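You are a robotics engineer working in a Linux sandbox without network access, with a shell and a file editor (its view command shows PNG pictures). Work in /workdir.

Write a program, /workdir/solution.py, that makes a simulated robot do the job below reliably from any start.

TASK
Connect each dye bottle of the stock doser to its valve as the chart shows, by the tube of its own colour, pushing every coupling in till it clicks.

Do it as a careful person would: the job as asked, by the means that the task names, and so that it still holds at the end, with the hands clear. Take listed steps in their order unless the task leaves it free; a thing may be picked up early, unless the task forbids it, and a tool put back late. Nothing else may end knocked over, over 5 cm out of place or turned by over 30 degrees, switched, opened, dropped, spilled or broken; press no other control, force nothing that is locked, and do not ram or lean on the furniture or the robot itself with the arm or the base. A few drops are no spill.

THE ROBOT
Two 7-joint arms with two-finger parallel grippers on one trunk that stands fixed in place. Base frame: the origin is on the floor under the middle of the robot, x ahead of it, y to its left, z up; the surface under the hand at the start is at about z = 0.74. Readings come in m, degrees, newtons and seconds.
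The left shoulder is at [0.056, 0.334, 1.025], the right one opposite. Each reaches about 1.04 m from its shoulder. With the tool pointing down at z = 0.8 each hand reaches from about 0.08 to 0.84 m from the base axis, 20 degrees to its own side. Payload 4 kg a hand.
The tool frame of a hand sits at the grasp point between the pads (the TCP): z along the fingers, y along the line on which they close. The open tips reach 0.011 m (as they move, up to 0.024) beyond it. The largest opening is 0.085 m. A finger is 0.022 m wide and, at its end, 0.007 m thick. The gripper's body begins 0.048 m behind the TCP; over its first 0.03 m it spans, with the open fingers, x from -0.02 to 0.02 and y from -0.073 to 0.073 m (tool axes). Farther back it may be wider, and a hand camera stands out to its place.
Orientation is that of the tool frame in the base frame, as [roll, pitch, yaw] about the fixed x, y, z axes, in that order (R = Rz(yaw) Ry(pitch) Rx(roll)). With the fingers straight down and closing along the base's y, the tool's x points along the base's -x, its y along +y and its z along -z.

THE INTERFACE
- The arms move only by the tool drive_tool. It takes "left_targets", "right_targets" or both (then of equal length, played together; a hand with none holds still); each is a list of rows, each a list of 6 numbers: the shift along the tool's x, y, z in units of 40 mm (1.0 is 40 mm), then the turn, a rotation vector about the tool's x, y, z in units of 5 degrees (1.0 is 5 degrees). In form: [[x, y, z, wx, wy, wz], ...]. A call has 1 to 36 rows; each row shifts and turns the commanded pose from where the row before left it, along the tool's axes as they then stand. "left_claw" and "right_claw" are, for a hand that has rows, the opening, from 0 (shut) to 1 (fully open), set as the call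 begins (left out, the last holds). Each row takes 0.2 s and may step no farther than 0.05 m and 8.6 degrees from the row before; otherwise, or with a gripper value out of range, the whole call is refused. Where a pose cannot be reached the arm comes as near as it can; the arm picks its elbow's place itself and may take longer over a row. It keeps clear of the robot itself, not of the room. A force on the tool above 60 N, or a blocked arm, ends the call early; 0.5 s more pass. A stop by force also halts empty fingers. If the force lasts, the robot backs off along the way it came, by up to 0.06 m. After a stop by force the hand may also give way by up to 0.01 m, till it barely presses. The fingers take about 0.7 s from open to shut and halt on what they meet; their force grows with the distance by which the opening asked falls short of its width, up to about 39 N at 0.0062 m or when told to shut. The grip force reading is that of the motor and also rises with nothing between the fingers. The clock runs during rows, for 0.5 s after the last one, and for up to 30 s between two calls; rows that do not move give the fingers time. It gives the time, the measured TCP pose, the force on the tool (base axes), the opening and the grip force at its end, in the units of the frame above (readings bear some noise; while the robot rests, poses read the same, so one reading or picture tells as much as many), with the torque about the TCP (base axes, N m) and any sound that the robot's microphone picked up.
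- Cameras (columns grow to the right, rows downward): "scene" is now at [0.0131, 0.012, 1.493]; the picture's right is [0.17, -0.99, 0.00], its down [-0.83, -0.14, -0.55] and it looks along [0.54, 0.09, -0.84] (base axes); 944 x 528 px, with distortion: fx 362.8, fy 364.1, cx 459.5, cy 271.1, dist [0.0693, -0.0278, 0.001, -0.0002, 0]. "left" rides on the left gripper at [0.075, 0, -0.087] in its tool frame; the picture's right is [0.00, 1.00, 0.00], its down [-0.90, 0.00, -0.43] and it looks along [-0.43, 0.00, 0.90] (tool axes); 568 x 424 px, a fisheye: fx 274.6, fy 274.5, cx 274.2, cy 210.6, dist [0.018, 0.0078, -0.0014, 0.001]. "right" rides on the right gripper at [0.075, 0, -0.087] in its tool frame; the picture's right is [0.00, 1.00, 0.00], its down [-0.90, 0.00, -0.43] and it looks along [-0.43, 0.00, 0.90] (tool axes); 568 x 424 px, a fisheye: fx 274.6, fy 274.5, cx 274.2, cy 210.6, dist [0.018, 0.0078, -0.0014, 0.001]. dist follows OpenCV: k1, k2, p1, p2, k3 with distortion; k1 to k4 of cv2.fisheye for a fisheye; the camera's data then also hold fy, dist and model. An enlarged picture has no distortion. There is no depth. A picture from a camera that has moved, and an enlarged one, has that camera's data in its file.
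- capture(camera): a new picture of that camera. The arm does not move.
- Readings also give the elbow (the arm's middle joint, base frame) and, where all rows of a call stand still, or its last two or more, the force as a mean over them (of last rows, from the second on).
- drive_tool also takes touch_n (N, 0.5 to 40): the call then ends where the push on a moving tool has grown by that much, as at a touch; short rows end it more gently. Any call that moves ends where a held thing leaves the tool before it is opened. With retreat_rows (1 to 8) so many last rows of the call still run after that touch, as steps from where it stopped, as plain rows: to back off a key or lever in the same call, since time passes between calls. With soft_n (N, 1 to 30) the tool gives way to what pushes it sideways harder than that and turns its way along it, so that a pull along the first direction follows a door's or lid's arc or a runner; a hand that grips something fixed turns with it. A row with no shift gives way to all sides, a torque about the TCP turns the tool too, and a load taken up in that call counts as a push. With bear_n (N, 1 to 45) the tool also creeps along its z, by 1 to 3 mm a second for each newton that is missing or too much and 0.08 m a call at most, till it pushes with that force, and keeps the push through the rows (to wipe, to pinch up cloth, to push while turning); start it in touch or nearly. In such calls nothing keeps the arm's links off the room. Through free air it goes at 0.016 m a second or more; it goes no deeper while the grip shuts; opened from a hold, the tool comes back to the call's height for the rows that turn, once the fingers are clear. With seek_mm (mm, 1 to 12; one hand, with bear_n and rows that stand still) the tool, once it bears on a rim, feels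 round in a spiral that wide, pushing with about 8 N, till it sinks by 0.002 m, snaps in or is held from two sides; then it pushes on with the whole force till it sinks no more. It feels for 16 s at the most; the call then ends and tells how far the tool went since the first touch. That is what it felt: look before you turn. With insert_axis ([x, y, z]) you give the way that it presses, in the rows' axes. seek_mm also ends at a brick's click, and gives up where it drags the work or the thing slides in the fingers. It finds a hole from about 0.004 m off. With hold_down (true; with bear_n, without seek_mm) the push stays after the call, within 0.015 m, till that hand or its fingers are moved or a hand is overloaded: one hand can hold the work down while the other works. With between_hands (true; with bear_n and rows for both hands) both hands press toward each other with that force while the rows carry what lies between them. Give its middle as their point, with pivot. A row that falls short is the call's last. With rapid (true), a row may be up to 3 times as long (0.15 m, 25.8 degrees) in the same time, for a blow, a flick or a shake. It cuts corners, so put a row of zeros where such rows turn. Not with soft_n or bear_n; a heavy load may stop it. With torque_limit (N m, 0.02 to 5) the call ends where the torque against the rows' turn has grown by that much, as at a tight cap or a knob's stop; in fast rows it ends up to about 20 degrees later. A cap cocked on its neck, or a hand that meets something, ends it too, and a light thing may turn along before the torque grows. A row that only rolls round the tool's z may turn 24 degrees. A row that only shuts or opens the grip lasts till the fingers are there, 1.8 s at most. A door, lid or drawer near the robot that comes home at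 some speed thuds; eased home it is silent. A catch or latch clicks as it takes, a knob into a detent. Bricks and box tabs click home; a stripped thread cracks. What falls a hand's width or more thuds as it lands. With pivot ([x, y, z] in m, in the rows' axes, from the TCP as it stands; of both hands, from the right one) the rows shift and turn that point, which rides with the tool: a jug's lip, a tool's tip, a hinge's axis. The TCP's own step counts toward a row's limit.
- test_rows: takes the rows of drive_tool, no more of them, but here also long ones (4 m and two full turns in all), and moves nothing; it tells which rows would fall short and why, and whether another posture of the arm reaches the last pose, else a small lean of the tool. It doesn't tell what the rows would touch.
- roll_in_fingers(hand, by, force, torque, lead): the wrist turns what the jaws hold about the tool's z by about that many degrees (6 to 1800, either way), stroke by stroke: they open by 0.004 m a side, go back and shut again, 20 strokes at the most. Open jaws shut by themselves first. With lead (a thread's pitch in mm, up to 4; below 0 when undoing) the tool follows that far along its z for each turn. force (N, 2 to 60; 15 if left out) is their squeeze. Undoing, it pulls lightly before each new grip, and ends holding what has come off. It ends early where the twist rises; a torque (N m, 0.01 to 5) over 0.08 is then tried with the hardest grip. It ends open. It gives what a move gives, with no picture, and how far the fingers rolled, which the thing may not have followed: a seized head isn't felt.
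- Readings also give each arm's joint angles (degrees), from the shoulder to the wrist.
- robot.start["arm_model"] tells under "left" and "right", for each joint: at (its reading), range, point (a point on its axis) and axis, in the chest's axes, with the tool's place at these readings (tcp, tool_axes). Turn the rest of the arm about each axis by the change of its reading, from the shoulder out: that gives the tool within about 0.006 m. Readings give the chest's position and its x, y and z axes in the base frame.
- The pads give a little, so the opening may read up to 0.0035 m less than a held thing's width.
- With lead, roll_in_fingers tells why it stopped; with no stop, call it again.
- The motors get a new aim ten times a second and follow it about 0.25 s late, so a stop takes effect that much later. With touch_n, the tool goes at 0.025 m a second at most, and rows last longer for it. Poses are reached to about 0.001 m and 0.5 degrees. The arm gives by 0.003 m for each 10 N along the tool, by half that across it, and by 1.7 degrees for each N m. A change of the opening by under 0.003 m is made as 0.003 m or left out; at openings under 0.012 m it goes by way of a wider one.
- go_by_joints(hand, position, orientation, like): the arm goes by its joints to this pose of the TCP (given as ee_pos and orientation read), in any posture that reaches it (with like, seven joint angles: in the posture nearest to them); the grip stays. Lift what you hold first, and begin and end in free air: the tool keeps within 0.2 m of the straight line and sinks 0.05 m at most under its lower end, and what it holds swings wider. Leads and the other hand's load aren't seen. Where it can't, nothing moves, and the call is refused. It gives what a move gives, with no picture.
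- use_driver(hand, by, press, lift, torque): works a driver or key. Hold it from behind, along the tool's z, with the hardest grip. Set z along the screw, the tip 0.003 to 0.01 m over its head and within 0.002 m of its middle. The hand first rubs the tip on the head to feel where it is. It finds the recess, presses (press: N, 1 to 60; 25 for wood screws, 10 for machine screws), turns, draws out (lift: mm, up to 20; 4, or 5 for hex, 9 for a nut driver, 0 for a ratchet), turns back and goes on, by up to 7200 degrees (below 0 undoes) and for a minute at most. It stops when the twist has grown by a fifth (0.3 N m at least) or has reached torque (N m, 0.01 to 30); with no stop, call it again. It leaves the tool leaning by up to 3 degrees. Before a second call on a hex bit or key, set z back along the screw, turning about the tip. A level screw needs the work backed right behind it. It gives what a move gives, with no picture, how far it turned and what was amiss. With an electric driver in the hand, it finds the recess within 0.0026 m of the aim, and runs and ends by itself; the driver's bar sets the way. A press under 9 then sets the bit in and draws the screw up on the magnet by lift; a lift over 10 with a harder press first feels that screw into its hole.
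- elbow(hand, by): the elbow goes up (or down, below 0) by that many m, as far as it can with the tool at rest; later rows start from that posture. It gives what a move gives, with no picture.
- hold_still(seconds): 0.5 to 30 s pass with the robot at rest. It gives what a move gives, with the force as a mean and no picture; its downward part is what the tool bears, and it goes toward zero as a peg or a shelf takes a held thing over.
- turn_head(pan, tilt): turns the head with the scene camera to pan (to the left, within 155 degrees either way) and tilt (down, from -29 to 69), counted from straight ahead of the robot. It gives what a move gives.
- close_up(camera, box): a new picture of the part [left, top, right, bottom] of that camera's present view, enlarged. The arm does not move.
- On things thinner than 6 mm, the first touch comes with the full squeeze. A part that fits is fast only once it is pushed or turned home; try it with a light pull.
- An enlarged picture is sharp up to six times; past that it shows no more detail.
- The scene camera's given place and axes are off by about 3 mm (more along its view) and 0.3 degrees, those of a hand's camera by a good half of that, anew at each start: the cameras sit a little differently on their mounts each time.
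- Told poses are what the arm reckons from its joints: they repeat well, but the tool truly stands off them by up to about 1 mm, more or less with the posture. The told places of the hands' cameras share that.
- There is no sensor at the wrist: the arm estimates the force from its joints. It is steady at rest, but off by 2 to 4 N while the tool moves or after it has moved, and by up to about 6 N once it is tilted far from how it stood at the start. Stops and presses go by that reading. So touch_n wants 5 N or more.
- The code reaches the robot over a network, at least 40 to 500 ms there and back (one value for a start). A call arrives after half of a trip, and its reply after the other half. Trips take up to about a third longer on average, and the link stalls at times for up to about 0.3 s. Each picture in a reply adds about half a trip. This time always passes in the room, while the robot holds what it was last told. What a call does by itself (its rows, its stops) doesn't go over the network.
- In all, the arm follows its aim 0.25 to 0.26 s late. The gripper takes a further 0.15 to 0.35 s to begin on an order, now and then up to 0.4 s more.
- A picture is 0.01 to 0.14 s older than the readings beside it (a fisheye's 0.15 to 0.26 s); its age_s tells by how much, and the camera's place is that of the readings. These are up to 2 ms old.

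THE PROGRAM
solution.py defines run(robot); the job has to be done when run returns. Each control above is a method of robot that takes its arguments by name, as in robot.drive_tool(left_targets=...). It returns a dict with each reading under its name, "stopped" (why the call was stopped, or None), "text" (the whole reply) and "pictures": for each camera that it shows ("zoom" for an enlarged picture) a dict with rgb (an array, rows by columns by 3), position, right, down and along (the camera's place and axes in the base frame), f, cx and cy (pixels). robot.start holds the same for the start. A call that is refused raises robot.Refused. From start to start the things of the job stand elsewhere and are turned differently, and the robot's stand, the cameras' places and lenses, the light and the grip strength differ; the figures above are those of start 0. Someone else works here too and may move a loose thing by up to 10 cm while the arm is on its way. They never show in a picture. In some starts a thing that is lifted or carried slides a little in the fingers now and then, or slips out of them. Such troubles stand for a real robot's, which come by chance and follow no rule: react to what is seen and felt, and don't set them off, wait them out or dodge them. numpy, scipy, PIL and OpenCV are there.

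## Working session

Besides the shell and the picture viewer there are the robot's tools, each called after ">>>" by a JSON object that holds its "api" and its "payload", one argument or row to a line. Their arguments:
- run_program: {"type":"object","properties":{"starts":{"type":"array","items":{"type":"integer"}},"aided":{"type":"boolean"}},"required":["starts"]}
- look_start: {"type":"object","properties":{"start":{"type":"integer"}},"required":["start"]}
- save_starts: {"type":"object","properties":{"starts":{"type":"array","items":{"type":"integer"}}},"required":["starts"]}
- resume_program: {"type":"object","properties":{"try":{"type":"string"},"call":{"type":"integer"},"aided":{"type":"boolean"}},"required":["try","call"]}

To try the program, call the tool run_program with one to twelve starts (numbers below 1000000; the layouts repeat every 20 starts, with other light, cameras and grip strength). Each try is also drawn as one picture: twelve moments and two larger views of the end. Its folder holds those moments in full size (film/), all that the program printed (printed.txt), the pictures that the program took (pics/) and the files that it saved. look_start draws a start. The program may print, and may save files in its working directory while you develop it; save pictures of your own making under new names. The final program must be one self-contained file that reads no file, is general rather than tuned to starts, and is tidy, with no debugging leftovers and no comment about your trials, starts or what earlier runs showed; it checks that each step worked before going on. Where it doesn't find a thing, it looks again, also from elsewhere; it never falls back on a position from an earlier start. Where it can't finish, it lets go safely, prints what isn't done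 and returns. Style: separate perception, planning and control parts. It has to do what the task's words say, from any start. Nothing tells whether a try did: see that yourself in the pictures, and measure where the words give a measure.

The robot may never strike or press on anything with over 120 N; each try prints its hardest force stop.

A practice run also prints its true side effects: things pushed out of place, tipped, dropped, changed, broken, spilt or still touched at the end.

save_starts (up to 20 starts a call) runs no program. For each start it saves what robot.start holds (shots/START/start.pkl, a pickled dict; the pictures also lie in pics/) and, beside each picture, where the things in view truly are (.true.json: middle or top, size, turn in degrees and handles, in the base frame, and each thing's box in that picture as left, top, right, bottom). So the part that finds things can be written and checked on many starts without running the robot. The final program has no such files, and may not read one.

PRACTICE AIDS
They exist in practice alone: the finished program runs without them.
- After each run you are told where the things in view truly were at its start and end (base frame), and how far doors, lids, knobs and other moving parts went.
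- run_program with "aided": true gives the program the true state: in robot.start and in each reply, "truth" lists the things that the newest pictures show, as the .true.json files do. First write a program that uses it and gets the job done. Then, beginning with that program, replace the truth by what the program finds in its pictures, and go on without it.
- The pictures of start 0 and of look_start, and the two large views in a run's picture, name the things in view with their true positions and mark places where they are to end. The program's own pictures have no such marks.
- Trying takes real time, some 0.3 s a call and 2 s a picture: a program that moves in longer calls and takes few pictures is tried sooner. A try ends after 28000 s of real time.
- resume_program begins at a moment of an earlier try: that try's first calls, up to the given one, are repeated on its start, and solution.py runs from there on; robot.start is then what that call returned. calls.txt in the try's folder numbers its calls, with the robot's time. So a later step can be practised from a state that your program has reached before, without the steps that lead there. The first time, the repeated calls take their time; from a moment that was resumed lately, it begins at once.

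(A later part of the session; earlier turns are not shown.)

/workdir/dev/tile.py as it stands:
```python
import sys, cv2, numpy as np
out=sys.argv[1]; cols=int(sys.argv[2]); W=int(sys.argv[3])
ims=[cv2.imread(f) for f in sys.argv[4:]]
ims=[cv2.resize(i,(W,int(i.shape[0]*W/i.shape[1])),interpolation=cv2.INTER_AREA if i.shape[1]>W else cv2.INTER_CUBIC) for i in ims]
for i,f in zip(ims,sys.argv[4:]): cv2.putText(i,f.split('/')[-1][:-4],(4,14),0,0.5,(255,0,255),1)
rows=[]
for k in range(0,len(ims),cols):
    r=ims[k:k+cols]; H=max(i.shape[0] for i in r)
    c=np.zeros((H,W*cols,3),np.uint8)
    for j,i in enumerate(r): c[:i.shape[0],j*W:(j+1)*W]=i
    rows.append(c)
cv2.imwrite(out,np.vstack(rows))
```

```bash
cd /workdir && cat src/e_plan.py src/f_ctl.py
```

```text
# ----------------------------------------------------------------------------------------------
# Planning
# ----------------------------------------------------------------------------------------------

HOVER_Z = TABLE_Z + 0.125
CARRY_Z = TABLE_Z + 0.095
DRAG_Z = TABLE_Z + 0.05
GRIP_LEAN = 12.0
VIEW_GAP = 0.028
AIM_GAP = 0.010
ENTERED_GAP = -0.008
SEATED_GAP = BODY_FRONT - PIN_TIP
CLEAN_COST = 1.0
SIDING = VALVE_SLOTS[-1] - 0.09
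PARKED_JOINTS = [-62.0, 30.0, -70.0, 98.0, 28.0, 76.0, 125.0]

FINGERS = np.concatenate([grid([-x, 0.0, x], span(-y, y, 0.012), [z]) for x, y, z in (
    (0.011, 0.023, 0.024), (0.011, 0.029, 0.017), (0.011, 0.032, 0.0), (0.016, 0.047, -0.024),
    (0.020, 0.060, -0.048), (0.020, 0.071, -0.076))])
WRIST = np.concatenate([0.045 * unit(np.arange(0.0, 360.0, 30.0)) + z * UP
                        for z in (-0.076, -0.11, -0.15, -0.2, -0.25)])
CAMERA = np.r_[grid([0.055, 0.10], [-0.02, 0.0, 0.02], [-0.068, -0.115]),
               grid([0.08], [-0.048, 0.0, 0.048], [-0.15, -0.19])]
GRIPPER = np.concatenate([FINGERS, WRIST, CAMERA])


def parking(hand):
    """Where a hand waits, out of the head camera's view of the work."""
    return Pose(np.array([0.40, 0.48 * SIDES[hand], 1.02]), 45.0 * SIDES[hand])


class Reach:
    """Where an arm gets to with its elbow still bent; a stretched arm may get stuck."""
    MARGIN = 0.016

    def __init__(self, start, hand):
        model = start["arm_model"][hand]
        joints = np.array(model["point"])
        shoulder, elbow, wrist = joints[[1, 3, 5]]
        self.shoulder = start["chest position"] + shoulder @ np.array(start["chest axes"])
        self.length = np.linalg.norm(elbow - shoulder) + np.linalg.norm(wrist - elbow)
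        self.hand_length = np.linalg.norm(model["tcp"] - wrist)

    def allows(self, poses):
        return all(np.linalg.norm(pose.world((0, 0, -self.hand_length)) - self.shoulder)
                   < self.length - self.MARGIN for pose in poses)


def sweep(poses, step, turn):
    """Evenly spaced poses that lead from the first pose through all the others."""
    path = []
    for start, end in zip(poses, poses[1:]):
        shift = end.position - start.position
        swing = np.array([end.heading - start.heading, end.lean - start.lean])
        count = int(max(np.linalg.norm(shift) / step, np.linalg.norm(swing) / turn)) + 1
        path += [Pose(start.position + shift * share, start.heading + swing[0] * share,
                      start.lean + swing[1] * share) for share in np.arange(1, count + 1) / count]
    return path


def clear_of(doser, plugged, poses, margin=0.006):
    """Whether the gripper keeps off the doser and the plugged couplings along these poses."""
    local = doser.local(np.concatenate([pose.world(GRIPPER)
                                        for pose in poses[:1] + sweep(poses, 0.01, 6.0)]))
    return not any(((local > np.subtract(low, margin)) & (local < np.add(high, margin))).all(1).any()
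                   for low, high in (*DOSER_BOXES, *map(plug_box, plugged)))


@dataclass(frozen=True)
class Style:
    """A way to take a lying coupling.  Only a level grip on the body serves to plug it in."""
    along: float
    width: float
    lean: float
    tip_height: float
    penalty: float

    def pose(self, coupling, heading, aside=0.0):
        pose = Pose(coupling.at(self.along, aside), heading, self.lean)
        rise = (self.tip_height + PAD_HALF_WIDTH * np.sin(np.radians(self.lean))
                - BODY_RADIUS) / np.cos(np.radians(self.lean))
        return pose.moved(-pose.axes[:, 2] * (FINGER_TIP + rise))


BY_BODY = Style(0.0, 2 * BODY_RADIUS, GRIP_LEAN, 0.0008, 0.0)
BY_SHOULDERS = Style(0.001, 2 * BODY_RADIUS, 0.0, 0.0055, 1.5)
BY_PIN = Style(0.033, 2 * PIN_RADIUS, 0.0, 0.005, 2.0)


@dataclass(frozen=True)
class Grasp:
    """A style, how far aside and how wide the fingers go down, and how much is in their way."""
    style: Style
    aside: float
    opening: float
    cost: float


def best_grasp(style, coupling, couplings, view, tubes):
    """The grasp of a style that keeps the fingers clearest of all couplings and tubes."""
    step = 0.0005
    along, across = style.along + span(-0.012, 0.012, 0.002), span(-0.05, 0.05, step)
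    points = coupling.at(*grid(along, across).T)
    tops = np.max([other.top(points) for other in couplings]
                  + [0.0055 * view.read(tubes, points)], 0).reshape(len(along), -1)

    def overlap(inner, side, margin):
        """The area (square mm) in which a finger, grown by a margin, would land on something."""
        depth = side * (across - inner)
        under = np.select([depth < -margin, depth < PAD_THICKNESS + margin,
                           depth < BACKING_THICKNESS + margin],
                          [1.0, style.tip_height, style.tip_height + BACKING_SETBACK], 1.0)
        return float(ramp(tops - under, 0.0, 0.002).sum())

    def finger(side):
        rooms = span(0.0015, 0.0075, step)
        inners = side * (style.width / 2 + rooms)
        costs = [0.1 * overlap(inner, side, 0.0) + 0.004 * overlap(inner, side, 0.002)
                 + 0.001 * overlap(inner, side, 0.004) + 2 * abs(room - 0.0065)
                 for inner, room in zip(inners, rooms)]
        return inners[np.argmin(costs)], min(costs)

    (left, left_cost), (right, right_cost) = finger(1), finger(-1)
    return Grasp(style, (left + right) / 2, max(left - right, 0.012), left_cost + right_cost)


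def socket_pose(doser, slot, hold, gap):
    """The hand's pose that holds the pin's tip this far before a socket."""
    return hold.pose_for(doser.socket(slot, PIN_TIP + gap), doser.heading)


def gap_from(mouth, pose):
    """How far a hand stands back from the pose that has the pin's tip at a socket's mouth."""
    return (mouth.position - pose.position) @ unit(mouth.heading)


def hold_at(pose, coupling):
    """How a lying coupling sits in a hand that has shut on it at this pose."""
    return Hold((coupling.centre - pose.position) @ pose.axes * (1, 0, 1), pose.lean)


def carry_path(doser, plugged, start, end):
    """A path over the table between two low poses that keeps off the doser, or None."""
    height = CARRY_Z if plugged or abs(end.heading - start.heading) > 45 else DRAG_Z
    lifted, above = start.raised_to(height), end.raised_to(height)
    for out in (0.0, 0.04, 0.08):
        via = [lifted.moved(out * doser.axes[1]), above.moved(out * doser.axes[1])] if out else []
        if clear_of(doser, plugged, [start, lifted, *via, above, end]):
            return [lifted, *via, above, end]
    return None


def hand_choices(coupling, toward):
    """Hands, each with the wrist's heading for a coupling, likeliest first."""
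    choices = [(abs(heading) + 150 * (hand != ("left" if toward[1] > 0 else "right")), hand, heading)
               for hand, side in SIDES.items()
               for heading in wrap(coupling.heading) + np.array([-360.0, 0.0, 360.0])
               if -120 < side * heading < 275]
    return [(hand, heading) for _, hand, heading in sorted(choices)]


def slot_for(coupling, scene, slots):
    """The socket for a loose coupling, so that its tube unfolds with no curl in it."""
    bottle, valve = slots
    if bottle in scene.plugged or valve in scene.plugged:
        return valve if bottle in scene.plugged else bottle
    trace = scene.traces[coupling]
    if len(trace) > 60:
        ways = np.diff(trace, axis=0)
        turning = np.unwrap(np.arctan2(ways[:, 1], ways[:, 0]))
        if abs(turning[-1] - turning[0]) > 1.5:
            return bottle if turning[-1] > turning[0] else valve
    partner = scene.partner(coupling)
    return valve if partner and coupling.local(partner.centre)[1] > 0 else bottle


@dataclass(frozen=True)
class Step:
    """Something to do with a coupling: "plug" it into a slot, "push" it on, or "draw" it aside."""
    kind: str
    coupling: Coupling
    slot: float

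    @property
    def key(self):
        return self.kind, self.coupling.colour, self.slot


def next_steps(scene, doser, links, clicked, tries):
    """What can be done next, best first; a step that was tried before falls behind."""
    steps = [(-20, Step("push", coupling, slot)) for slot, coupling in scene.plugged.items()
             if slot not in clicked and slot in links[coupling.colour]]
    for turn, colour in enumerate(sorted(links, key=lambda key: links[key][0] - links[key][1])):
        ends = sorted((end for end in scene.loose if end.colour == colour),
                      key=lambda end: doser.local(end.centre)[1])
        steps += [(4 * turn + index, Step("plug", end, slot_for(end, scene, links[colour])))
                  for index, end in enumerate(ends)]
    costs = [cost + (6 if step.kind != "plug" else 1.5) * tries[step.key] for cost, step in steps]
    return [steps[index][1] for index in np.argsort(costs)]


def known_table(scene, doser):
    """An outline round the doser's foot and the couplings, drawn out along the table's length."""
    points = np.r_[[coupling.centre for coupling in scene.loose], doser.corners(DOSER_BOXES[0]),
                   doser.corners(DOSER_BOXES[2])]
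    beyond = np.c_[points[:, 0], np.full(len(points), doser.y + SIDING - 0.12)]
    return cv2.convexHull(np.float32(np.r_[points[:, :2], beyond]))


def resting_places(coupling, scene, doser, table, near, headings):
    """Places where a coupling can be laid down with room for the fingers, best first."""
    view = scene.view
    taken = view.tubes(scene.loose) | ~view.valid
    own = scene.traces.get(coupling, np.zeros((0, 3)))[:24]
    for point in own:
        taken &= level_distance(view.points, point) > 0.005
    for other in scene.loose:
        if other is not coupling:
            taken |= other.top(view.points) > 0
    room = np.float32(ndimage.distance_transform_edt(~taken) * view.step)
    spots = doser.world(grid(span(-0.4, 0.3, 0.008), span(0.06, 0.45, 0.008), [BODY_RADIUS]))
    inside = np.array([cv2.pointPolygonTest(table, tuple(map(float, spot[:2])), True)
                       for spot in spots])
    spots, inside = spots[inside > 0], inside[inside > 0]
    partner, places = scene.partner(coupling), []
    for heading, heading_cost in headings:
        def room_at(*alongs):
            return np.min([view.read(room, spots + along * unit(heading)) for along in alongs], 0)

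        costs = (level_distance(spots, near) + heading_cost
                 + 0.2 * ramp(room_at(-0.008, 0.008), 0.036, 0.02)
                 + 0.3 * ramp(room_at(-0.008, 0.008), 0.024, 0.008)
                 + 0.05 * ramp(room_at(-0.03, 0.025, 0.04), 0.015, 0.003)
                 + 0.05 * ramp(inside, 0.03, 0.0))
        if partner:
            apart = level_distance(spots, partner.centre)
            costs += 0.1 * ramp(apart, 0.07, 0.03) + 10 * np.maximum(apart - 0.85 * TUBE_LENGTH, 0)
        places += [(cost, replace(coupling, centre=spot, heading=heading))
                   for cost, spot in zip(costs, spots)]
    return [place for _, place in sorted(places, key=lambda item: item[0])]


# ----------------------------------------------------------------------------------------------
# Control
# ----------------------------------------------------------------------------------------------

class Arms:
    """Moves the hands along poses, and keeps the latest readings."""

    def __init__(self, robot):
        self.robot, self.reading = robot, robot.start
        self.headings = dict.fromkeys(SIDES, 0.0)
        self.reach = {hand: Reach(robot.start, hand) for hand in SIDES}

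    def axes(self, hand):
        return Rotation.from_euler("xyz", self.reading[f"{hand}_orientation"],
                                   degrees=True).as_matrix()

    def pose(self, hand):
        axes, last = self.axes(hand), self.headings[hand]
        heading = last + wrap(heading_of(axes[:, 1]) - 90 - last)
        lean = np.degrees(np.arctan2(axes[:, 2] @ unit(heading), -axes[2, 2]))
        return Pose(np.array(self.reading[f"{hand}_ee_pos"], float), heading, float(lean))

    def width(self, hand):
        return self.reading[f"{hand}_width"]

    def holds(self, hand):
        return self.reading[f"{hand}_grip_force"] > 8 and self.width(hand) > 0.002

    def force(self, hand):
        return np.array(self.reading[f"{hand}_contact_force"], float)

    def _rows(self, hand, path, most_turn=8.0):
        position, axes, rows = self.pose(hand).position, self.axes(hand), []
        for pose in path:
            turn = Rotation.from_matrix(axes.T @ pose.axes).as_rotvec(degrees=True)
            parts = int(np.linalg.norm(turn) / most_turn) + 1
            rows.append(np.r_[(pose.position - position) @ axes / 0.04, turn / parts / 5].tolist())
            rows += [[0.0, 0.0, 0.0, *rows[-1][3:]]] * (parts - 1)
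            position, axes = pose.position, pose.axes
        return rows

    def drive(self, hand, rows, opening=None, **options):
        if opening is not None:
            options[f"{hand}_claw"] = float(opening / FULL_OPENING)
        self.reading = self.robot.drive_tool(**{f"{hand}_targets": rows}, **options)
        return self.reading

    def reaches(self, hand, poses):
        if not self.reach[hand].allows(poses):
            return False
        rows = self._rows(hand, sweep([self.pose(hand), *poses], 0.25, 45.0), 180.0)
        return "every row is in reach" in self.robot.test_rows(**{f"{hand}_targets": rows})["text"]

    def go(self, hand, *poses, step=0.035, turn=6.5, opening=None, **options):
        """Move through the poses until something stops the hand; gives the last reply."""
        path = sweep([self.pose(hand), *poses], step, turn)
        for first in range(0, len(path), 24):
            part = path[first:first + 24]
            reply = self.drive(hand, self._rows(hand, part)[:36], opening, **options)
            self.headings[hand] = (self.headings[hand] + part[-1].heading) / 2
            self.headings[hand] = self.pose(hand).heading
            if reply["stopped"] or np.linalg.norm(self.pose(hand).position
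                                                  - part[-1].position) > 0.012:
                break
        return reply

    def move(self, hand, *poses, **options):
        """Move through the poses in free air, and check that the hand arrived."""
        for path in (poses, poses[-1:]):
            stopped = self.go(hand, *path, **options)["stopped"]
            if stopped:
                raise Trouble(f"the {hand} arm was stopped: {stopped}")
            now = self.pose(hand)
            if (np.linalg.norm(now.position - poses[-1].position) < 0.002
                    and abs(now.heading - poses[-1].heading) < 1.0):
                return
        if np.linalg.norm(now.position - poses[-1].position) > 0.008:
            raise Trouble(f"the {hand} hand did not reach its goal")

    def grip(self, hand, opening):
        self.drive(hand, [[0.0] * 6] * 2, opening)

    def nudge(self, hand, shift):
        """Shift the commanded pose by one short row."""
        return self.drive(hand, [np.r_[shift @ self.axes(hand) / 0.04, 0, 0, 0].tolist()])

    def feel_for_hole(self, hand, way):
        self.drive(hand, [[0.0] * 6], bear_n=10, seek_mm=6,
                   insert_axis=(way @ self.axes(hand)).tolist())

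    def settle(self, hand):
        """Bring a hand that is high in free air to its waiting place, with the elbow out."""
        goal = parking(hand)
        orientation = Rotation.from_matrix(goal.axes).as_euler("xyz", degrees=True)
        self.reading = self.robot.go_by_joints(hand=hand, position=goal.position.tolist(),
                                               orientation=orientation.tolist(), like=PARKED_JOINTS)
        self.headings[hand] = goal.heading

    def park(self, hand):
        pose, goal = self.pose(hand), parking(hand)
        raised = pose.raised_to(max(pose.position[2], HOVER_Z))
        back = unit(heading_of(goal.position - raised.position))
        self.go(hand, raised, raised.moved(0.04 * back + 0.06 * UP), goal)
        if (np.abs(np.subtract(self.reading[f"{hand}_joint angles"], PARKED_JOINTS)).max() > 60
                or level_distance(self.pose(hand).position, goal.position) > 0.02):
            self.settle(hand)


class Eyes:
    """Takes pictures, and corrects the cameras' told places."""

    def __init__(self, robot, arms):
        self.robot, self.arms = robot, arms
        self.offsets = {camera: np.zeros(3) for camera in ("scene", *SIDES)}
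        self.overview = None

    def _picture(self, camera, data):
        axes = np.eye(3) if camera == "scene" else self.arms.axes(camera)
        return Picture(data, axes @ self.offsets[camera])

    def look(self, camera):
        return self._picture(camera, self.robot.capture(camera=camera)["pictures"][camera])

    def zoom(self, camera, box):
        return self._picture(camera, self.robot.close_up(camera=camera, box=box)["pictures"]["zoom"])

    def turn_head(self, pan, tilt):
        self.arms.reading = self.robot.turn_head(pan=pan, tilt=tilt)
        self.overview = self.look("scene")

    def zoom_scene(self, points):
        return self.zoom("scene", self.overview.box(points))

    def zoom_fingers(self, hand, box=(194, 200, 354, 360)):
        """A picture along the fingers, by which the hand's camera is also centred anew."""
        picture, pose = self.zoom(hand, list(box)), self.arms.pose(hand)
        aside = camera_aside(picture, pose)
        self.offsets[hand][1] += aside
        picture.position += aside * pose.axes[:, 1]
        return picture
```

```bash
cd /workdir && cat src/g_job.py; cat dev/debug_tail.py; cat dev/build.sh
```

```text
class Job:
    """Plugs in one coupling after another, and looks the table over before each."""
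    ROUNDS = 16
    SNAG_FORCE = 14
    PUSH_FORCE = 38

    def __init__(self, robot):
        self.arms = Arms(robot)
        self.eyes = Eyes(robot, self.arms)
        self.doser = self.table = self.scene = self.held = None
        self.links, self.clicked, self.tries = {}, {}, Counter()

    def run(self):
        for hand in SIDES:
            self.arms.settle(hand)
        self.find_doser()
        self.measure_doser()
        self.survey()
        for _ in range(self.ROUNDS):
            if not self.missing() or not self.work():
                return
            self.survey()

    def missing(self):
        """What is still to be plugged in."""
        if not self.links:
            return ["all tubes"]
        return [f"the {colour} tube at its {end}" for colour, slots in self.links.items()
                for end, slot in zip(("bottle", "valve"), slots) if slot not in self.clicked]

    # Looking

    def find_doser(self):
        """Find the doser with the head camera, and read which sockets belong together."""
        for pan, tilt in ((-4, 54), (-25, 48), (20, 48), (0, 38), (-50, 50), (45, 50)):
            self.eyes.turn_head(pan, tilt)
            for guess in guess_dosers(self.eyes.overview)[:3]:
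                picture = self.eyes.zoom_scene(guess.world(
                    [(left, *rest) for left in (-0.27, 0.27) for rest in ((0, 0), (-0.26, 0.26))]))
                doser, count = fit_doser([picture], guess, SLOTS, 0.012)
                if count < 4:
                    continue
                slots, chart = read_sockets(picture, doser), read_chart(picture, doser)
                links = {colour: (slots.get(colour), slots.get(chart.get(colour)))
                         for colour in COLOURS}
                if {slot for pair in links.values() for slot in pair} == set(SLOTS):
                    self.doser, self.links = doser, links
                    return
        raise Trouble("the doser and its chart were not found")

    def measure_doser(self):
        """Look at the sockets from close by, and line the head camera up with the hands."""
        pictures = []
        for hand, slots in (("left", BOTTLE_SLOTS), ("right", VALVE_SLOTS)):
            middle, heading = np.mean(slots), self.doser.heading
            self.arms.move(hand, Pose(self.doser.world((middle, 0.13, 0.16)), heading),
                           opening=USUAL_OPENING)
            pictures.append(self.eyes.zoom_fingers(hand, (164, 170, 384, 330)))
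            self.arms.park(hand)
        doser, count = fit_doser(pictures, self.doser, SLOTS, 0.016)
        if count >= 2:
            self.eyes.offsets["scene"] += (doser.x - self.doser.x, doser.y - self.doser.y, 0)
            self.doser = doser

    def survey(self):
        picture = self.eyes.zoom_scene(self.doser.world(
            [(0.33, 0, 0.06), (-0.42, 0, 0.06), (0.33, 0.38, 0), (-0.42, 0.34, 0)]))
        hands = [self.arms.pose(hand).world(GRIPPER) for hand in SIDES]
        self.scene = read_scene(picture, self.doser, self.clicked, hands)
        self.clicked = {slot: colour for slot, colour in self.clicked.items()
                        if slot in self.scene.plugged}
        if self.table is None:
            self.table = known_table(self.scene, self.doser)

    def look_down(self, hand, coupling):
        """The coupling under a hovering hand, seen from close by, and the ways to take it."""
        pose = self.arms.pose(hand)
        view = TableView(self.eyes.look(hand), coupling.centre, 0.09, 0.0005,
                         [pose.world(FINGERS)] + doser_blockers(self.doser, self.scene.plugged))
        couplings = [found for colour in COLOURS for found in view.couplings(colour, 2)]
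        same = [found for found in couplings if found.colour == coupling.colour
                and level_distance(found.centre, coupling.centre) < 0.014
                and abs(wrap(found.heading - coupling.heading)) < 25]
        if not same:
            raise Trouble(f"the {coupling.colour} coupling is not where it was seen")
        found = min(same, key=lambda other: level_distance(other.centre, coupling.centre))
        tubes = view.tubes(couplings)
        return found, [best_grasp(style, found, couplings, view, tubes)
                       for style in (BY_BODY, BY_SHOULDERS, BY_PIN)]

    # Deciding

    def work(self):
        """Do the best step that a hand can get at; False if there is none."""
        for step in next_steps(self.scene, self.doser, self.links, self.clicked, self.tries):
            choice = self.choose_hand(step)
            if choice is None:
                continue
            self.tries[step.key] += 1
            try:
                self.do(step, *choice)
            except Trouble as trouble:
                self.let_go(choice[0])
            self.arms.park(choice[0])
            return True
        return False

    def choose_hand(self, step):
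        """A hand and heading to take a coupling with, and whether it gets to the goal too."""
        doser, coupling = self.doser, step.coupling
        goal = doser.socket(step.slot)
        for direct in (True, False):
            for hand, heading in hand_choices(coupling, (coupling.centre + goal) / 2):
                grasp = BY_BODY.pose(coupling, heading)
                path = [grasp.raised_to(HOVER_Z),
                        replace(grasp, heading=heading + 5 * np.sign(heading))]
                if not clear_of(doser, set(self.scene.plugged) - {step.slot}, [path[0], grasp]):
                    continue
                if direct:
                    hold = hold_at(grasp, coupling)
                    path += [socket_pose(doser, step.slot, hold, VIEW_GAP).raised_to(CARRY_Z),
                             socket_pose(doser, step.slot, hold, SEATED_GAP - 0.025)]
                if self.arms.reaches(hand, path):
                    return hand, heading, direct
        return None

    def do(self, step, hand, heading, direct):
        """Pick a coupling up, and plug it in or lay it where that will go better."""
        seen, doser = step.coupling, self.doser
        self.arms.move(hand, BY_BODY.pose(seen, heading).raised_to(HOVER_Z), opening=USUAL_OPENING)
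        if step.kind == "push":
            self.push_on(hand, seen, step.slot)
            return
        for ahead, aside in ((0.0, 0.06), (0.075, 0.0), (0.0, -0.06)):
            view = Pose(seen.at(ahead, aside), heading).raised_to(HOVER_Z)
            if clear_of(doser, (), [view]) and self.arms.reach[hand].allows([view]):
                self.arms.move(hand, view)
                self.eyes.look(hand)
        self.arms.move(hand, BY_BODY.pose(seen, heading).raised_to(HOVER_Z))
        coupling, grasps = self.look_down(hand, seen)
        heading += wrap(coupling.heading - heading)
        crowded = grasps[0].cost > CLEAN_COST
        grasp = (min(grasps, key=lambda item: item.cost + item.style.penalty) if crowded
                 else grasps[0])
        hold = self.pick(hand, coupling, heading, grasp)
        self.held = seen, hold, heading
        if not direct:
            side = np.sign(heading - doser.heading)
            self.lay_down(hand, (coupling.centre + doser.socket(step.slot, 0.15)) / 2,
                          [(doser.heading + side * turn, 0.0) for turn in (20, 45)])
        elif grasp.style is BY_BODY:
            self.plug_in(hand, coupling.colour, step.slot, hold)
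        else:
            self.lay_down(hand, coupling.centre, [(heading, 0.0)])

    # Acting

    def pick(self, hand, coupling, heading, grasp):
        """Shut the fingers on a coupling; gives how it sits in them."""
        arms, style = self.arms, grasp.style
        pose = style.pose(coupling, heading, grasp.aside)
        arms.move(hand, pose.moved(0.035 * UP), opening=grasp.opening)
        arms.move(hand, pose.moved(0.02 * UP))
        arms.go(hand, pose, step=0.003, touch_n=7)
        if arms.pose(hand).position[2] > pose.position[2] + 0.0025:
            raise Trouble(f"the fingers landed on something beside the {coupling.colour} coupling")
        arms.grip(hand, 0.0)
        if not style.width - 0.0035 < arms.width(hand) < style.width + 0.0012:
            raise Trouble(f"the fingers did not shut cleanly on the {coupling.colour} coupling")
        return hold_at(arms.pose(hand), coupling)

    def carry(self, hand, goal):
        path = carry_path(self.doser, self.scene.plugged, self.arms.pose(hand), goal)
        if path is None:
            raise Trouble("there is no clear way past the doser")
        width = self.arms.width(hand)
        self.arms.move(hand, *path, step=0.03, turn=5.0, touch_n=self.SNAG_FORCE)
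        if self.arms.width(hand) < width - 0.003:
            raise Trouble("a coupling slipped out of the fingers")

    def lay_down(self, hand, near, headings):
        """Lay the held coupling on a free part of the table near a point, and let go."""
        arms, refused = self.arms, []
        coupling, hold, _ = self.held
        for place in resting_places(coupling, self.scene, self.doser, self.table, near, headings):
            if any(level_distance(place.centre, other) < 0.03 for other in refused):
                continue
            pose = hold.pose_for(place.centre, place.heading)
            path = carry_path(self.doser, self.scene.plugged, arms.pose(hand), pose)
            if path and arms.reaches(hand, path):
                self.carry(hand, pose.moved(0.012 * UP))
                arms.go(hand, pose, step=0.003, touch_n=7)
                self.release(hand)
                return
            refused.append(place.centre)
        raise Trouble(f"there is no place to lay the {coupling.colour} coupling")

    def release(self, hand):
        self.arms.grip(hand, self.arms.width(hand) + 0.01)
        self.held = None

    def let_go(self, hand):
        """After a mishap, put down what the hand holds: where it lay, or else right below."""
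        arms = self.arms
        if self.held and arms.holds(hand):
            coupling, _, heading = self.held
            try:
                self.lay_down(hand, coupling.centre, [(heading, 0.0)])
                return
            except Trouble:
                arms.go(hand, arms.pose(hand).raised_to(TABLE_Z + FINGER_TIP + 0.003),
                        step=0.003, touch_n=7)
        self.release(hand)

    def check_hold(self, hand, hold, colour):
        picture = self.eyes.zoom_fingers(hand)
        return picture, read_hold(picture, self.arms.pose(hand), hold, colour)

    def plug_in(self, hand, colour, slot, grasped):
        """Carry the held coupling to its socket, push it home and let go."""
        arms = self.arms
        _, (ahead, dip, _) = self.check_hold(hand, grasped, colour)
        hold = grasped.corrected(0.0, dip if abs(dip) > 4 else 0.0)
        self.carry(hand, socket_pose(self.doser, slot, hold, VIEW_GAP))
        picture, (ahead_now, dip_now, _) = self.check_hold(hand, grasped, colour)
        if abs(ahead_now - ahead) > 0.002 or abs(dip_now - dip) > 4:
            raise Trouble(f"the {colour} coupling slid in the fingers")
        doser, _ = fit_doser([picture], self.doser, [slot], 0.008)
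        arms.move(hand, socket_pose(doser, slot, hold, AIM_GAP), step=0.009)
        rest = arms.force(hand)
        if arms.go(hand, socket_pose(doser, slot, hold, ENTERED_GAP), step=0.002,
                   touch_n=10)["stopped"]:
            arms.feel_for_hole(hand, unit(doser.heading))
        if not self.push_home(hand, socket_pose(doser, slot, hold, 0.0), rest):
            if arms.go(hand, socket_pose(doser, slot, hold, VIEW_GAP), step=0.003,
                       touch_n=self.SNAG_FORCE)["stopped"]:
                self.release(hand)
            raise Trouble(f"the {colour} coupling did not click")
        self.clicked[slot] = colour
        self.release(hand)

    def push_on(self, hand, coupling, slot):
        """Take hold of a coupling that stands in its socket, and see that it is home."""
        arms = self.arms
        coupling = replace(coupling, centre=coupling.at(-0.006))
        grasped = self.pick(hand, coupling, coupling.heading, Grasp(BY_BODY, 0.0, 0.027, 0.0))
        _, (ahead, _, _) = self.check_hold(hand, grasped, coupling.colour)
        mouth = socket_pose(self.doser, slot, grasped.corrected(ahead, 0.0), 0.0)
        pushed = self.push_home(hand, mouth, arms.force(hand))
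        if pushed or gap_from(mouth, arms.pose(hand)) < SEATED_GAP + 0.005:
            self.clicked[slot] = coupling.colour
        self.release(hand)

    def push_home(self, hand, mouth, rest):
        """Push along the pin until the coupling clicks; tells whether it did.

        `mouth` is the hand's pose with the pin's tip at the socket, `rest` the force in free air.
        """
        arms, ahead = self.arms, unit(mouth.heading)
        for _ in range(20):
            reply = arms.nudge(hand, 0.003 * ahead)
            push, gap = (rest - arms.force(hand)) @ ahead, gap_from(mouth, arms.pose(hand))
            clicked = "snap" in reply["text"] or "click" in reply["text"]
            if (clicked or reply["stopped"] or gap < SEATED_GAP - 0.01
                    or push > (self.PUSH_FORCE if gap < ENTERED_GAP else self.SNAG_FORCE)):
                break
        arms.nudge(hand, -0.0004 * max(push, 0.0) * ahead)
        return clicked


def run(robot):
    job = Job(robot)
    try:
        job.run()
    except (Trouble, robot.Refused) as trouble:
        print(f"Stopped: {trouble}.")
    missing = job.missing()
    print(f"Not done: {', '.join(missing)}." if missing else "All four tubes are connected.")


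# ---------------- development only ----------------
import pickle as _pk, traceback as _tb, time as _time
_LOG = []
class _Proxy:
    def __init__(s, robot):
        s._r = robot; s.start = robot.start; s.Refused = robot.Refused; s.n = 0; s.truth = []; s._d = None
    def __getattr__(s, name):
        def call(**kw):
            try:
                r = getattr(s._r, name)(**kw)
            except s.Refused as e:
                _LOG.append((name, kw, e.args)); print('REFUSED', name, e); raise
            s.n += 1
            q = {k: v for k, v in r.items() if k != 'pictures'}
            q['pictures'] = {c: {k: v for k, v in p.items() if k != 'rgb'} for c, p in (r.get('pictures') or {}).items()}
            _LOG.append((name, kw, q))
            if r.get('truth'):
                s.truth = r['truth']
                for t in s.truth:
                    if t['name'] == 'stock doser' and (t['centre'], t['yaw']) != getattr(s, '_d', None):
                        s._d = t['centre'], t['yaw']; _note(f'  #{s.n} doser truth {s._d}')
            if name in ('drive_tool', 'go_by_joints'):
                ex = [l for l in r['text'].split('\n') if not l.startswith(('left', 'right', 'chest', 'head', 'time'))]
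                if ex or r['stopped']: _note(f'  #{s.n} t={r["time_s"]} {r["stopped"]} {ex}')
            return r
        return call
_NOTES = []
def _note(t): _NOTES.append(t)
def _fmt(x):
    if isinstance(x, Coupling): return f'{x.colour}({x.centre[0]:.3f},{x.centre[1]:.3f},{x.heading:.0f},s{x.score:.2f})'
    if isinstance(x, Grasp): return f'G({x.style.along},a{x.aside*1e3:.1f},o{x.opening*1e3:.0f},c{x.cost:.2f})'
    if isinstance(x, Hold): return f'H({x.offset[0]*1e3:.1f},{x.offset[2]*1e3:.1f},{x.lean:.1f})'
    if isinstance(x, Pose): return f'P({x.position[0]:.4f},{x.position[1]:.4f},{x.position[2]:.4f},{x.heading:.1f},{x.lean:.1f})'
    if isinstance(x, (list, tuple)): return '[' + ' '.join(map(_fmt, x)) + ']'
    if isinstance(x, Picture): return 'pic'
    if isinstance(x, Step): return f'<{x.kind} {_fmt(x.coupling)} {x.slot}>'
    if isinstance(x, Doser): return f'D({x.x:.4f},{x.y:.4f},{x.heading:.2f})'
    if isinstance(x, np.ndarray): return str(np.round(x, 4))
    if isinstance(x, float): return f'{x:.4g}'
    return str(x)
def _trace(cls, name, after=None):
    f = getattr(cls, name)
    def g(self, *a, **k):
        n0 = _P.n
        try:
            r = f(self, *a, **k)
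        except Trouble as e:
            _note(f'#{n0}-{_P.n} {name}{_fmt(a)} TROUBLE {e} ' + (after(self, a, None) if after else '')); raise
        _note(f'#{n0}-{_P.n} {name}{_fmt(a)} -> {_fmt(r)} ' + (after(self, a, r) if after else ''))
        return r
    setattr(cls, name, g)
def _err(c):
    T = [t['centre'] for t in _P.truth if t['name'] == c.colour + ' coupling']
    if not T: return ''
    t = min(T, key=lambda t: level_distance(t, c.at(0.0115))); al, sd = c.local(t)
    return f'err(along {1e3*(0.0115-al):.1f} aside {-1e3*sd:.1f} z {t[2]})'
def _hand(self, a, r):
    h = a[0]; R = self.arms.reading
    return f'{_fmt(self.arms.pose(h))} w{R[h+"_width"]} g{R[h+"_grip_force"]} F{R[h+"_contact_force"]} t{R["time_s"]}'
for _n, _a in dict(
        find_doser=lambda s, a, r: _fmt(s.doser),
        measure_doser=lambda s, a, r: _fmt(s.doser) + _fmt(list(s.eyes.offsets.values())) + str([(t["centre"], t["yaw"]) for t in _P.truth if t["name"] == "stock doser"]),
        survey=lambda s, a, r: f'plugged {sorted(s.scene.plugged)} ' + ' '.join(_fmt(c) + f'L{len(s.scene.traces[c])}' for c in s.scene.loose) if s.scene else '',
        look_down=lambda s, a, r: _err(r[0]) if r else '', choose_hand=None, pick=_hand, carry=_hand, lay_down=_hand, plug_in=_hand, push_home=_hand).items():
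    if hasattr(Job, _n): _trace(Job, _n, _a)
for _n in getattr(Job, '__dict__', {}).copy():
    if _n in ('push_on', 'check_hold', 'pull_tube', 'drag', 'let_go', 'recover'): _trace(Job, _n, _hand)
_run = run
def run(robot):
    global _P
    _P = _Proxy(robot); t = _time.process_time()
    try:
        _run(_P)
    except Exception:
        _tb.print_exc(); print('CRASH')
    finally:
        _note(f'cpu {_time.process_time()-t:.0f}')
        if type(robot).__name__ != 'Replay':
            _pk.dump(({k: v for k, v in robot.start.items() if k != 'pictures'}, _LOG), open('log.pkl', 'wb'))
            open('notes.txt', 'w').write('\n'.join(_NOTES) + '\n')
#!/bin/bash
cd /workdir
if [ "$1" = final ]; then cat src/*.py > solution.py; else cat src/*.py dev/debug_tail.py > solution.py; fi
python -m py_compile solution.py && (python -m pyflakes solution.py 2>/dev/null | grep -v '_P' ); wc -l solution.py
```

```bash
cd /workdir && ls . dev sim runs shots | head -150; cat dev/looks.py dev/t_close.py dev/ld.py dev/brief.py dev/sheet.py
```

```text
.:
__pycache__
dev
pics
runs
shots
sim
solution.py
src
start0
view

dev:
base.py
brief.py
build.sh
debug_tail.py
ld.py
lib_all.py
looks.py
meas.py
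montage.py
sheet.py
slips.py
t_black.py
t_cal.py
t_close.py
t_coup.py
t_cross.py
t_doser.py
t_hold.py
t_hold2.py
t_lay.py
t_plan.py
t_scene.py
tile.py
tri.py

runs:
002_start0
003_start0
004_start0
005_start0
006_start0
007_start0
008_start0
009_start1
009_start2
009_start3
009_start8
010_start0
010_start1
010_start2
010_start3
010_start4
010_start5
010_start6
010_start7
010_start8
010_start9
011_start0
011_start3
011_start5
011_start7
012_start0
012_start3
012_start5
012_start6
012_start7
012_start8
013_start0
013_start1
013_start3
013_start5
013_start7
013_start8
014_start0
014_start2
014_start3
014_start5
014_start6
014_start9
015_start2
016_start2

shots:
0
1
10
11
12
13
14
15
16
17
18
19
2
3
4
5
6
7
8
9

sim:
MUJOCO_LOG.TXT
cal.py
l20.py
show.py
strat.py
tubes.py
from ld import *; import re
from scipy.spatial.transform import Rotation as R
def looks(L,pat,nviews=3):
    """yields dicts for each group of hand captures before a look_down"""
    for d in sorted(glob.glob(f'/workdir/runs/{pat}')):
        st,LOG=pickle.load(open(d+'/log.pkl','rb')); N=open(d+'/notes.txt').read()
        files=sorted(f for f in glob.glob(d+'/pics/*.png') if ('left' in f or 'right' in f) and '000_' not in f)
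        caps=[i for i,(n,kw,q) in enumerate(LOG) if n=='capture' and kw['camera']!='scene']
        assert len(files)==len(caps); F=dict(zip(caps,files))
        m=re.search(r'measure_doser\[\] -> None D\((.*?)\)\[\[.*?\] \[(.*?)\] \[(.*?)\]\]',N)
        doser=L.Doser(*eval(m[1])); off=dict(left=np.array(m[2].split(),float),right=np.array(m[3].split(),float)); plugged=[]; last=0
        for l in N.split('\n'):
            m=re.search(r'survey.*plugged (\[.*?\])',l)
            if m: plugged=eval(m[1]); last=int(re.match(r'#\d+-(\d+)',l)[1])
            m=re.match(r'#\d+-(\d+) look_down\[(\w+) (\w+)\((.*?),s',l)
            if not m: continue
            hand=m[2]; x,y,h=eval(m[4]); idx=[i for i in caps if last<=i<int(m[1])]; last=int(m[1]); pics=[]; T={}
            for i in idx:
                q=next(q for n,kw,q in LOG[i::-1] if n=='drive_tool'); A=R.from_euler('xyz',q[hand+'_orientation'],degrees=True).as_matrix()
                pics.append((L.Picture(loadpic(F[i]),A@off[hand]),np.array(q[hand+'_ee_pos'])+L.FINGERS@A.T))
                T.update({(t['name'],tuple(t['centre'])):t for t in LOG[i][2].get('truth',[]) if 'coupling' in t['name']})
            yield dict(tag=d.split('/')[-1].replace('_start','.')+f'#{idx[0]}',hand=hand,doser=doser,plugged=plugged,seen=L.Coupling(m[3],np.array([x,y,.7485]),float(h)),pics=pics[:nviews],truth=list(T.values()))
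def close(L,k):
    V=[L.TableView(p,k['seen'].centre,0.125,0.0006,[f]+L.doser_blockers(k['doser'],k['plugged'])) for p,f in k['pics']]
    return L.CloseView(V,k['seen'].centre)
def drawclose(L,C,k,size=380):
    V=C.views[min(1,len(C.views)-1)]; im=np.uint8(V.rgb[:,:,::-1]).copy(); im[~V.valid]//=2
    for c,P in C.tubes.items():
        for p in P[np.argsort(P[:,2])]:
            col=cv2.applyColorMap(np.uint8([[np.clip((p[2]-.74)/.036*255,0,255)]]),cv2.COLORMAP_TURBO)[0,0].tolist()
            u=V.cells(V.flat(p)); cv2.circle(im,(int(u[0]),int(u[1])),1,(0,255,0) if p[2]<.7455 else (255,255,255) if p[2]<.751 else (255,0,255) if p[2]<.765 else (255,255,0),-1)
    for c in C.couplings:
        a,b=V.cells(V.flat(c.at(np.array([-.0215,.0445])))); cv2.line(im,tuple(map(int,a)),tuple(map(int,b)),(0,128,255),1)
    im=cv2.resize(im[55:-55,55:-55][::-1,::-1],(size,size)); cv2.putText(im,k['tag'],(3,14),0,.5,(0,0,0),1); return im
def tile(ims,n,path='/workdir/view/t.png'):
    ims=ims+[ims[0]*0]*(-len(ims)%n); cv2.imwrite(path,np.vstack([np.hstack(ims[i:i+n]) for i in range(0,len(ims),n)]))
from looks import *; import sys; L=lib(); ims=[]
for k in looks(L,sys.argv[1]):
    t=time.time(); C=close(L,k); s=k['seen']; out=''
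    for c in C.couplings:
        if c.colour!=s.colour or L.level_distance(c.centre,s.centre)>0.03: continue
        T=min((t for t in k['truth'] if c.colour in t['name']),key=lambda t:np.linalg.norm(t['centre']-c.at(.0115)))
        e=(c.at(.0115)-T['centre'])*1e3
        out+=f" [s{c.score:.2f} e({e@L.unit(c.heading):.1f},{e@L.unit(c.heading+90):.1f},{e[2]:.1f}) z{T['centre'][2]} dip {c.dip:.0f} t{T['tilt']}]"
    print(k['tag'],len(k['pics']),s.colour,out,f'{time.time()-t:.1f}s'); ims.append(drawclose(L,C,k))
tile(ims[:20],5)
import glob, pickle, time, numpy as np, cv2, json, os
def lib(upto='z'):
    src=''.join(open(f).read() for f in sorted(glob.glob('/workdir/src/*.py')))
    open('/workdir/dev/lib_all.py','w').write(src)
    import importlib, lib_all; return importlib.reload(lib_all)
def survey(s): return pickle.load(open(f'/workdir/runs/010_start{s}/survey.pkl','rb'))
def truth(s): return json.load(open(f'/workdir/shots/{s}/pics/000_scene.true.json'))['things']
def loadpic(f):
    c={k:(np.array(v) if isinstance(v,list) else v) for k,v in json.load(open(f[:-4]+'.json')).items()}
    c['rgb']=cv2.imread(f)[:,:,::-1].copy(); return c
# usage: brief.py RUNGLOB ; one short line for each step
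import sys,glob,re
for d in sorted(glob.glob(f'/workdir/runs/{sys.argv[1]}'),key=lambda d:(d.split('_')[0],int(d.split('start')[1]))):
    out=[]
    try: lines=open(d+'/notes.txt').read().split('\n')
    except Exception: print(d,'no notes'); continue
    n=0;t=''
    for l in lines:
        m=re.search(r'survey\[\].*plugged \[(.*?)\] (.*)',l)
        if m:
            n+=1; p=len(m[1].split(',')) if m[1] else 0; k=m[2].count('(')
            if p+k!=8: out.append(f'<s{n}: {p}+{k}>')
        m=re.search(r'^#(\d+).*choose_hand\[<(\w+) (\w+)\(.*? (\S+)>\] -> (.*)',l)
        if m:
            c=m[5].strip(' []').split()
            sl={'0.21':'bot','0.158':'bot','0.106':'bot','0.054':'bot','None':''}.get(m[4],'val')
            out.append(f'| {n}:{m[2] if m[2]!="plug" else ""}{m[3][:3]}{sl} '+('NONE' if c[0]=='None' else c[0][0].upper()+('' if c[2]=='True' else '(via)')))
        m=re.search(r' (\w+)\[.*TROUBLE (.*?) (P\(|$)',l+' ')
        if m and m[1]!='plug_in' or m and not out[-1].startswith('!'): out.append('!'+m[2][:45].strip())
        if re.search(r' plug_in\[.*-> None',l): out.append('ok')
        if re.search(r' lay_down\[.*-> None',l): out.append('laid')
        m=re.search(r' t(\d+)\.\d$',l)
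        if m: t=m[1]
        if 'doser truth' in l and n: out.append('DOSER'+l.split('truth')[1].replace(' ',''))
    print('==',d.split('/')[-1],f't={t}',' '.join(out)); print('   ',open(d+'/printed.txt').read().strip().split('\n')[-1][:200])
# usage: sheet.py RUN KIND [COLS WIDTH] ; KIND: survey | hover | hand | all
import sys, glob, json, subprocess
run,kind=sys.argv[1:3]; cols,w=(sys.argv[3:5]+['3','620'])[:2] if len(sys.argv)>3 else ('3','620')
fs=[]
for f in sorted(glob.glob(f'/workdir/runs/{run}/pics/*.png')):
    c=json.load(open(f[:-4]+'.json')); z=c['position'][2]
    k='survey' if z>1.3 and 'zoom' in f else 'full' if z>1.3 else 'hand' if 'zoom' in f else 'hover'
    if '000_' not in f and kind in (k,'all'): fs.append(f)
if len(sys.argv)>5: fs=eval('fs['+sys.argv[5]+']')
subprocess.run(['python','/workdir/dev/tile.py','/workdir/view/t.png',cols,w]+fs)
```

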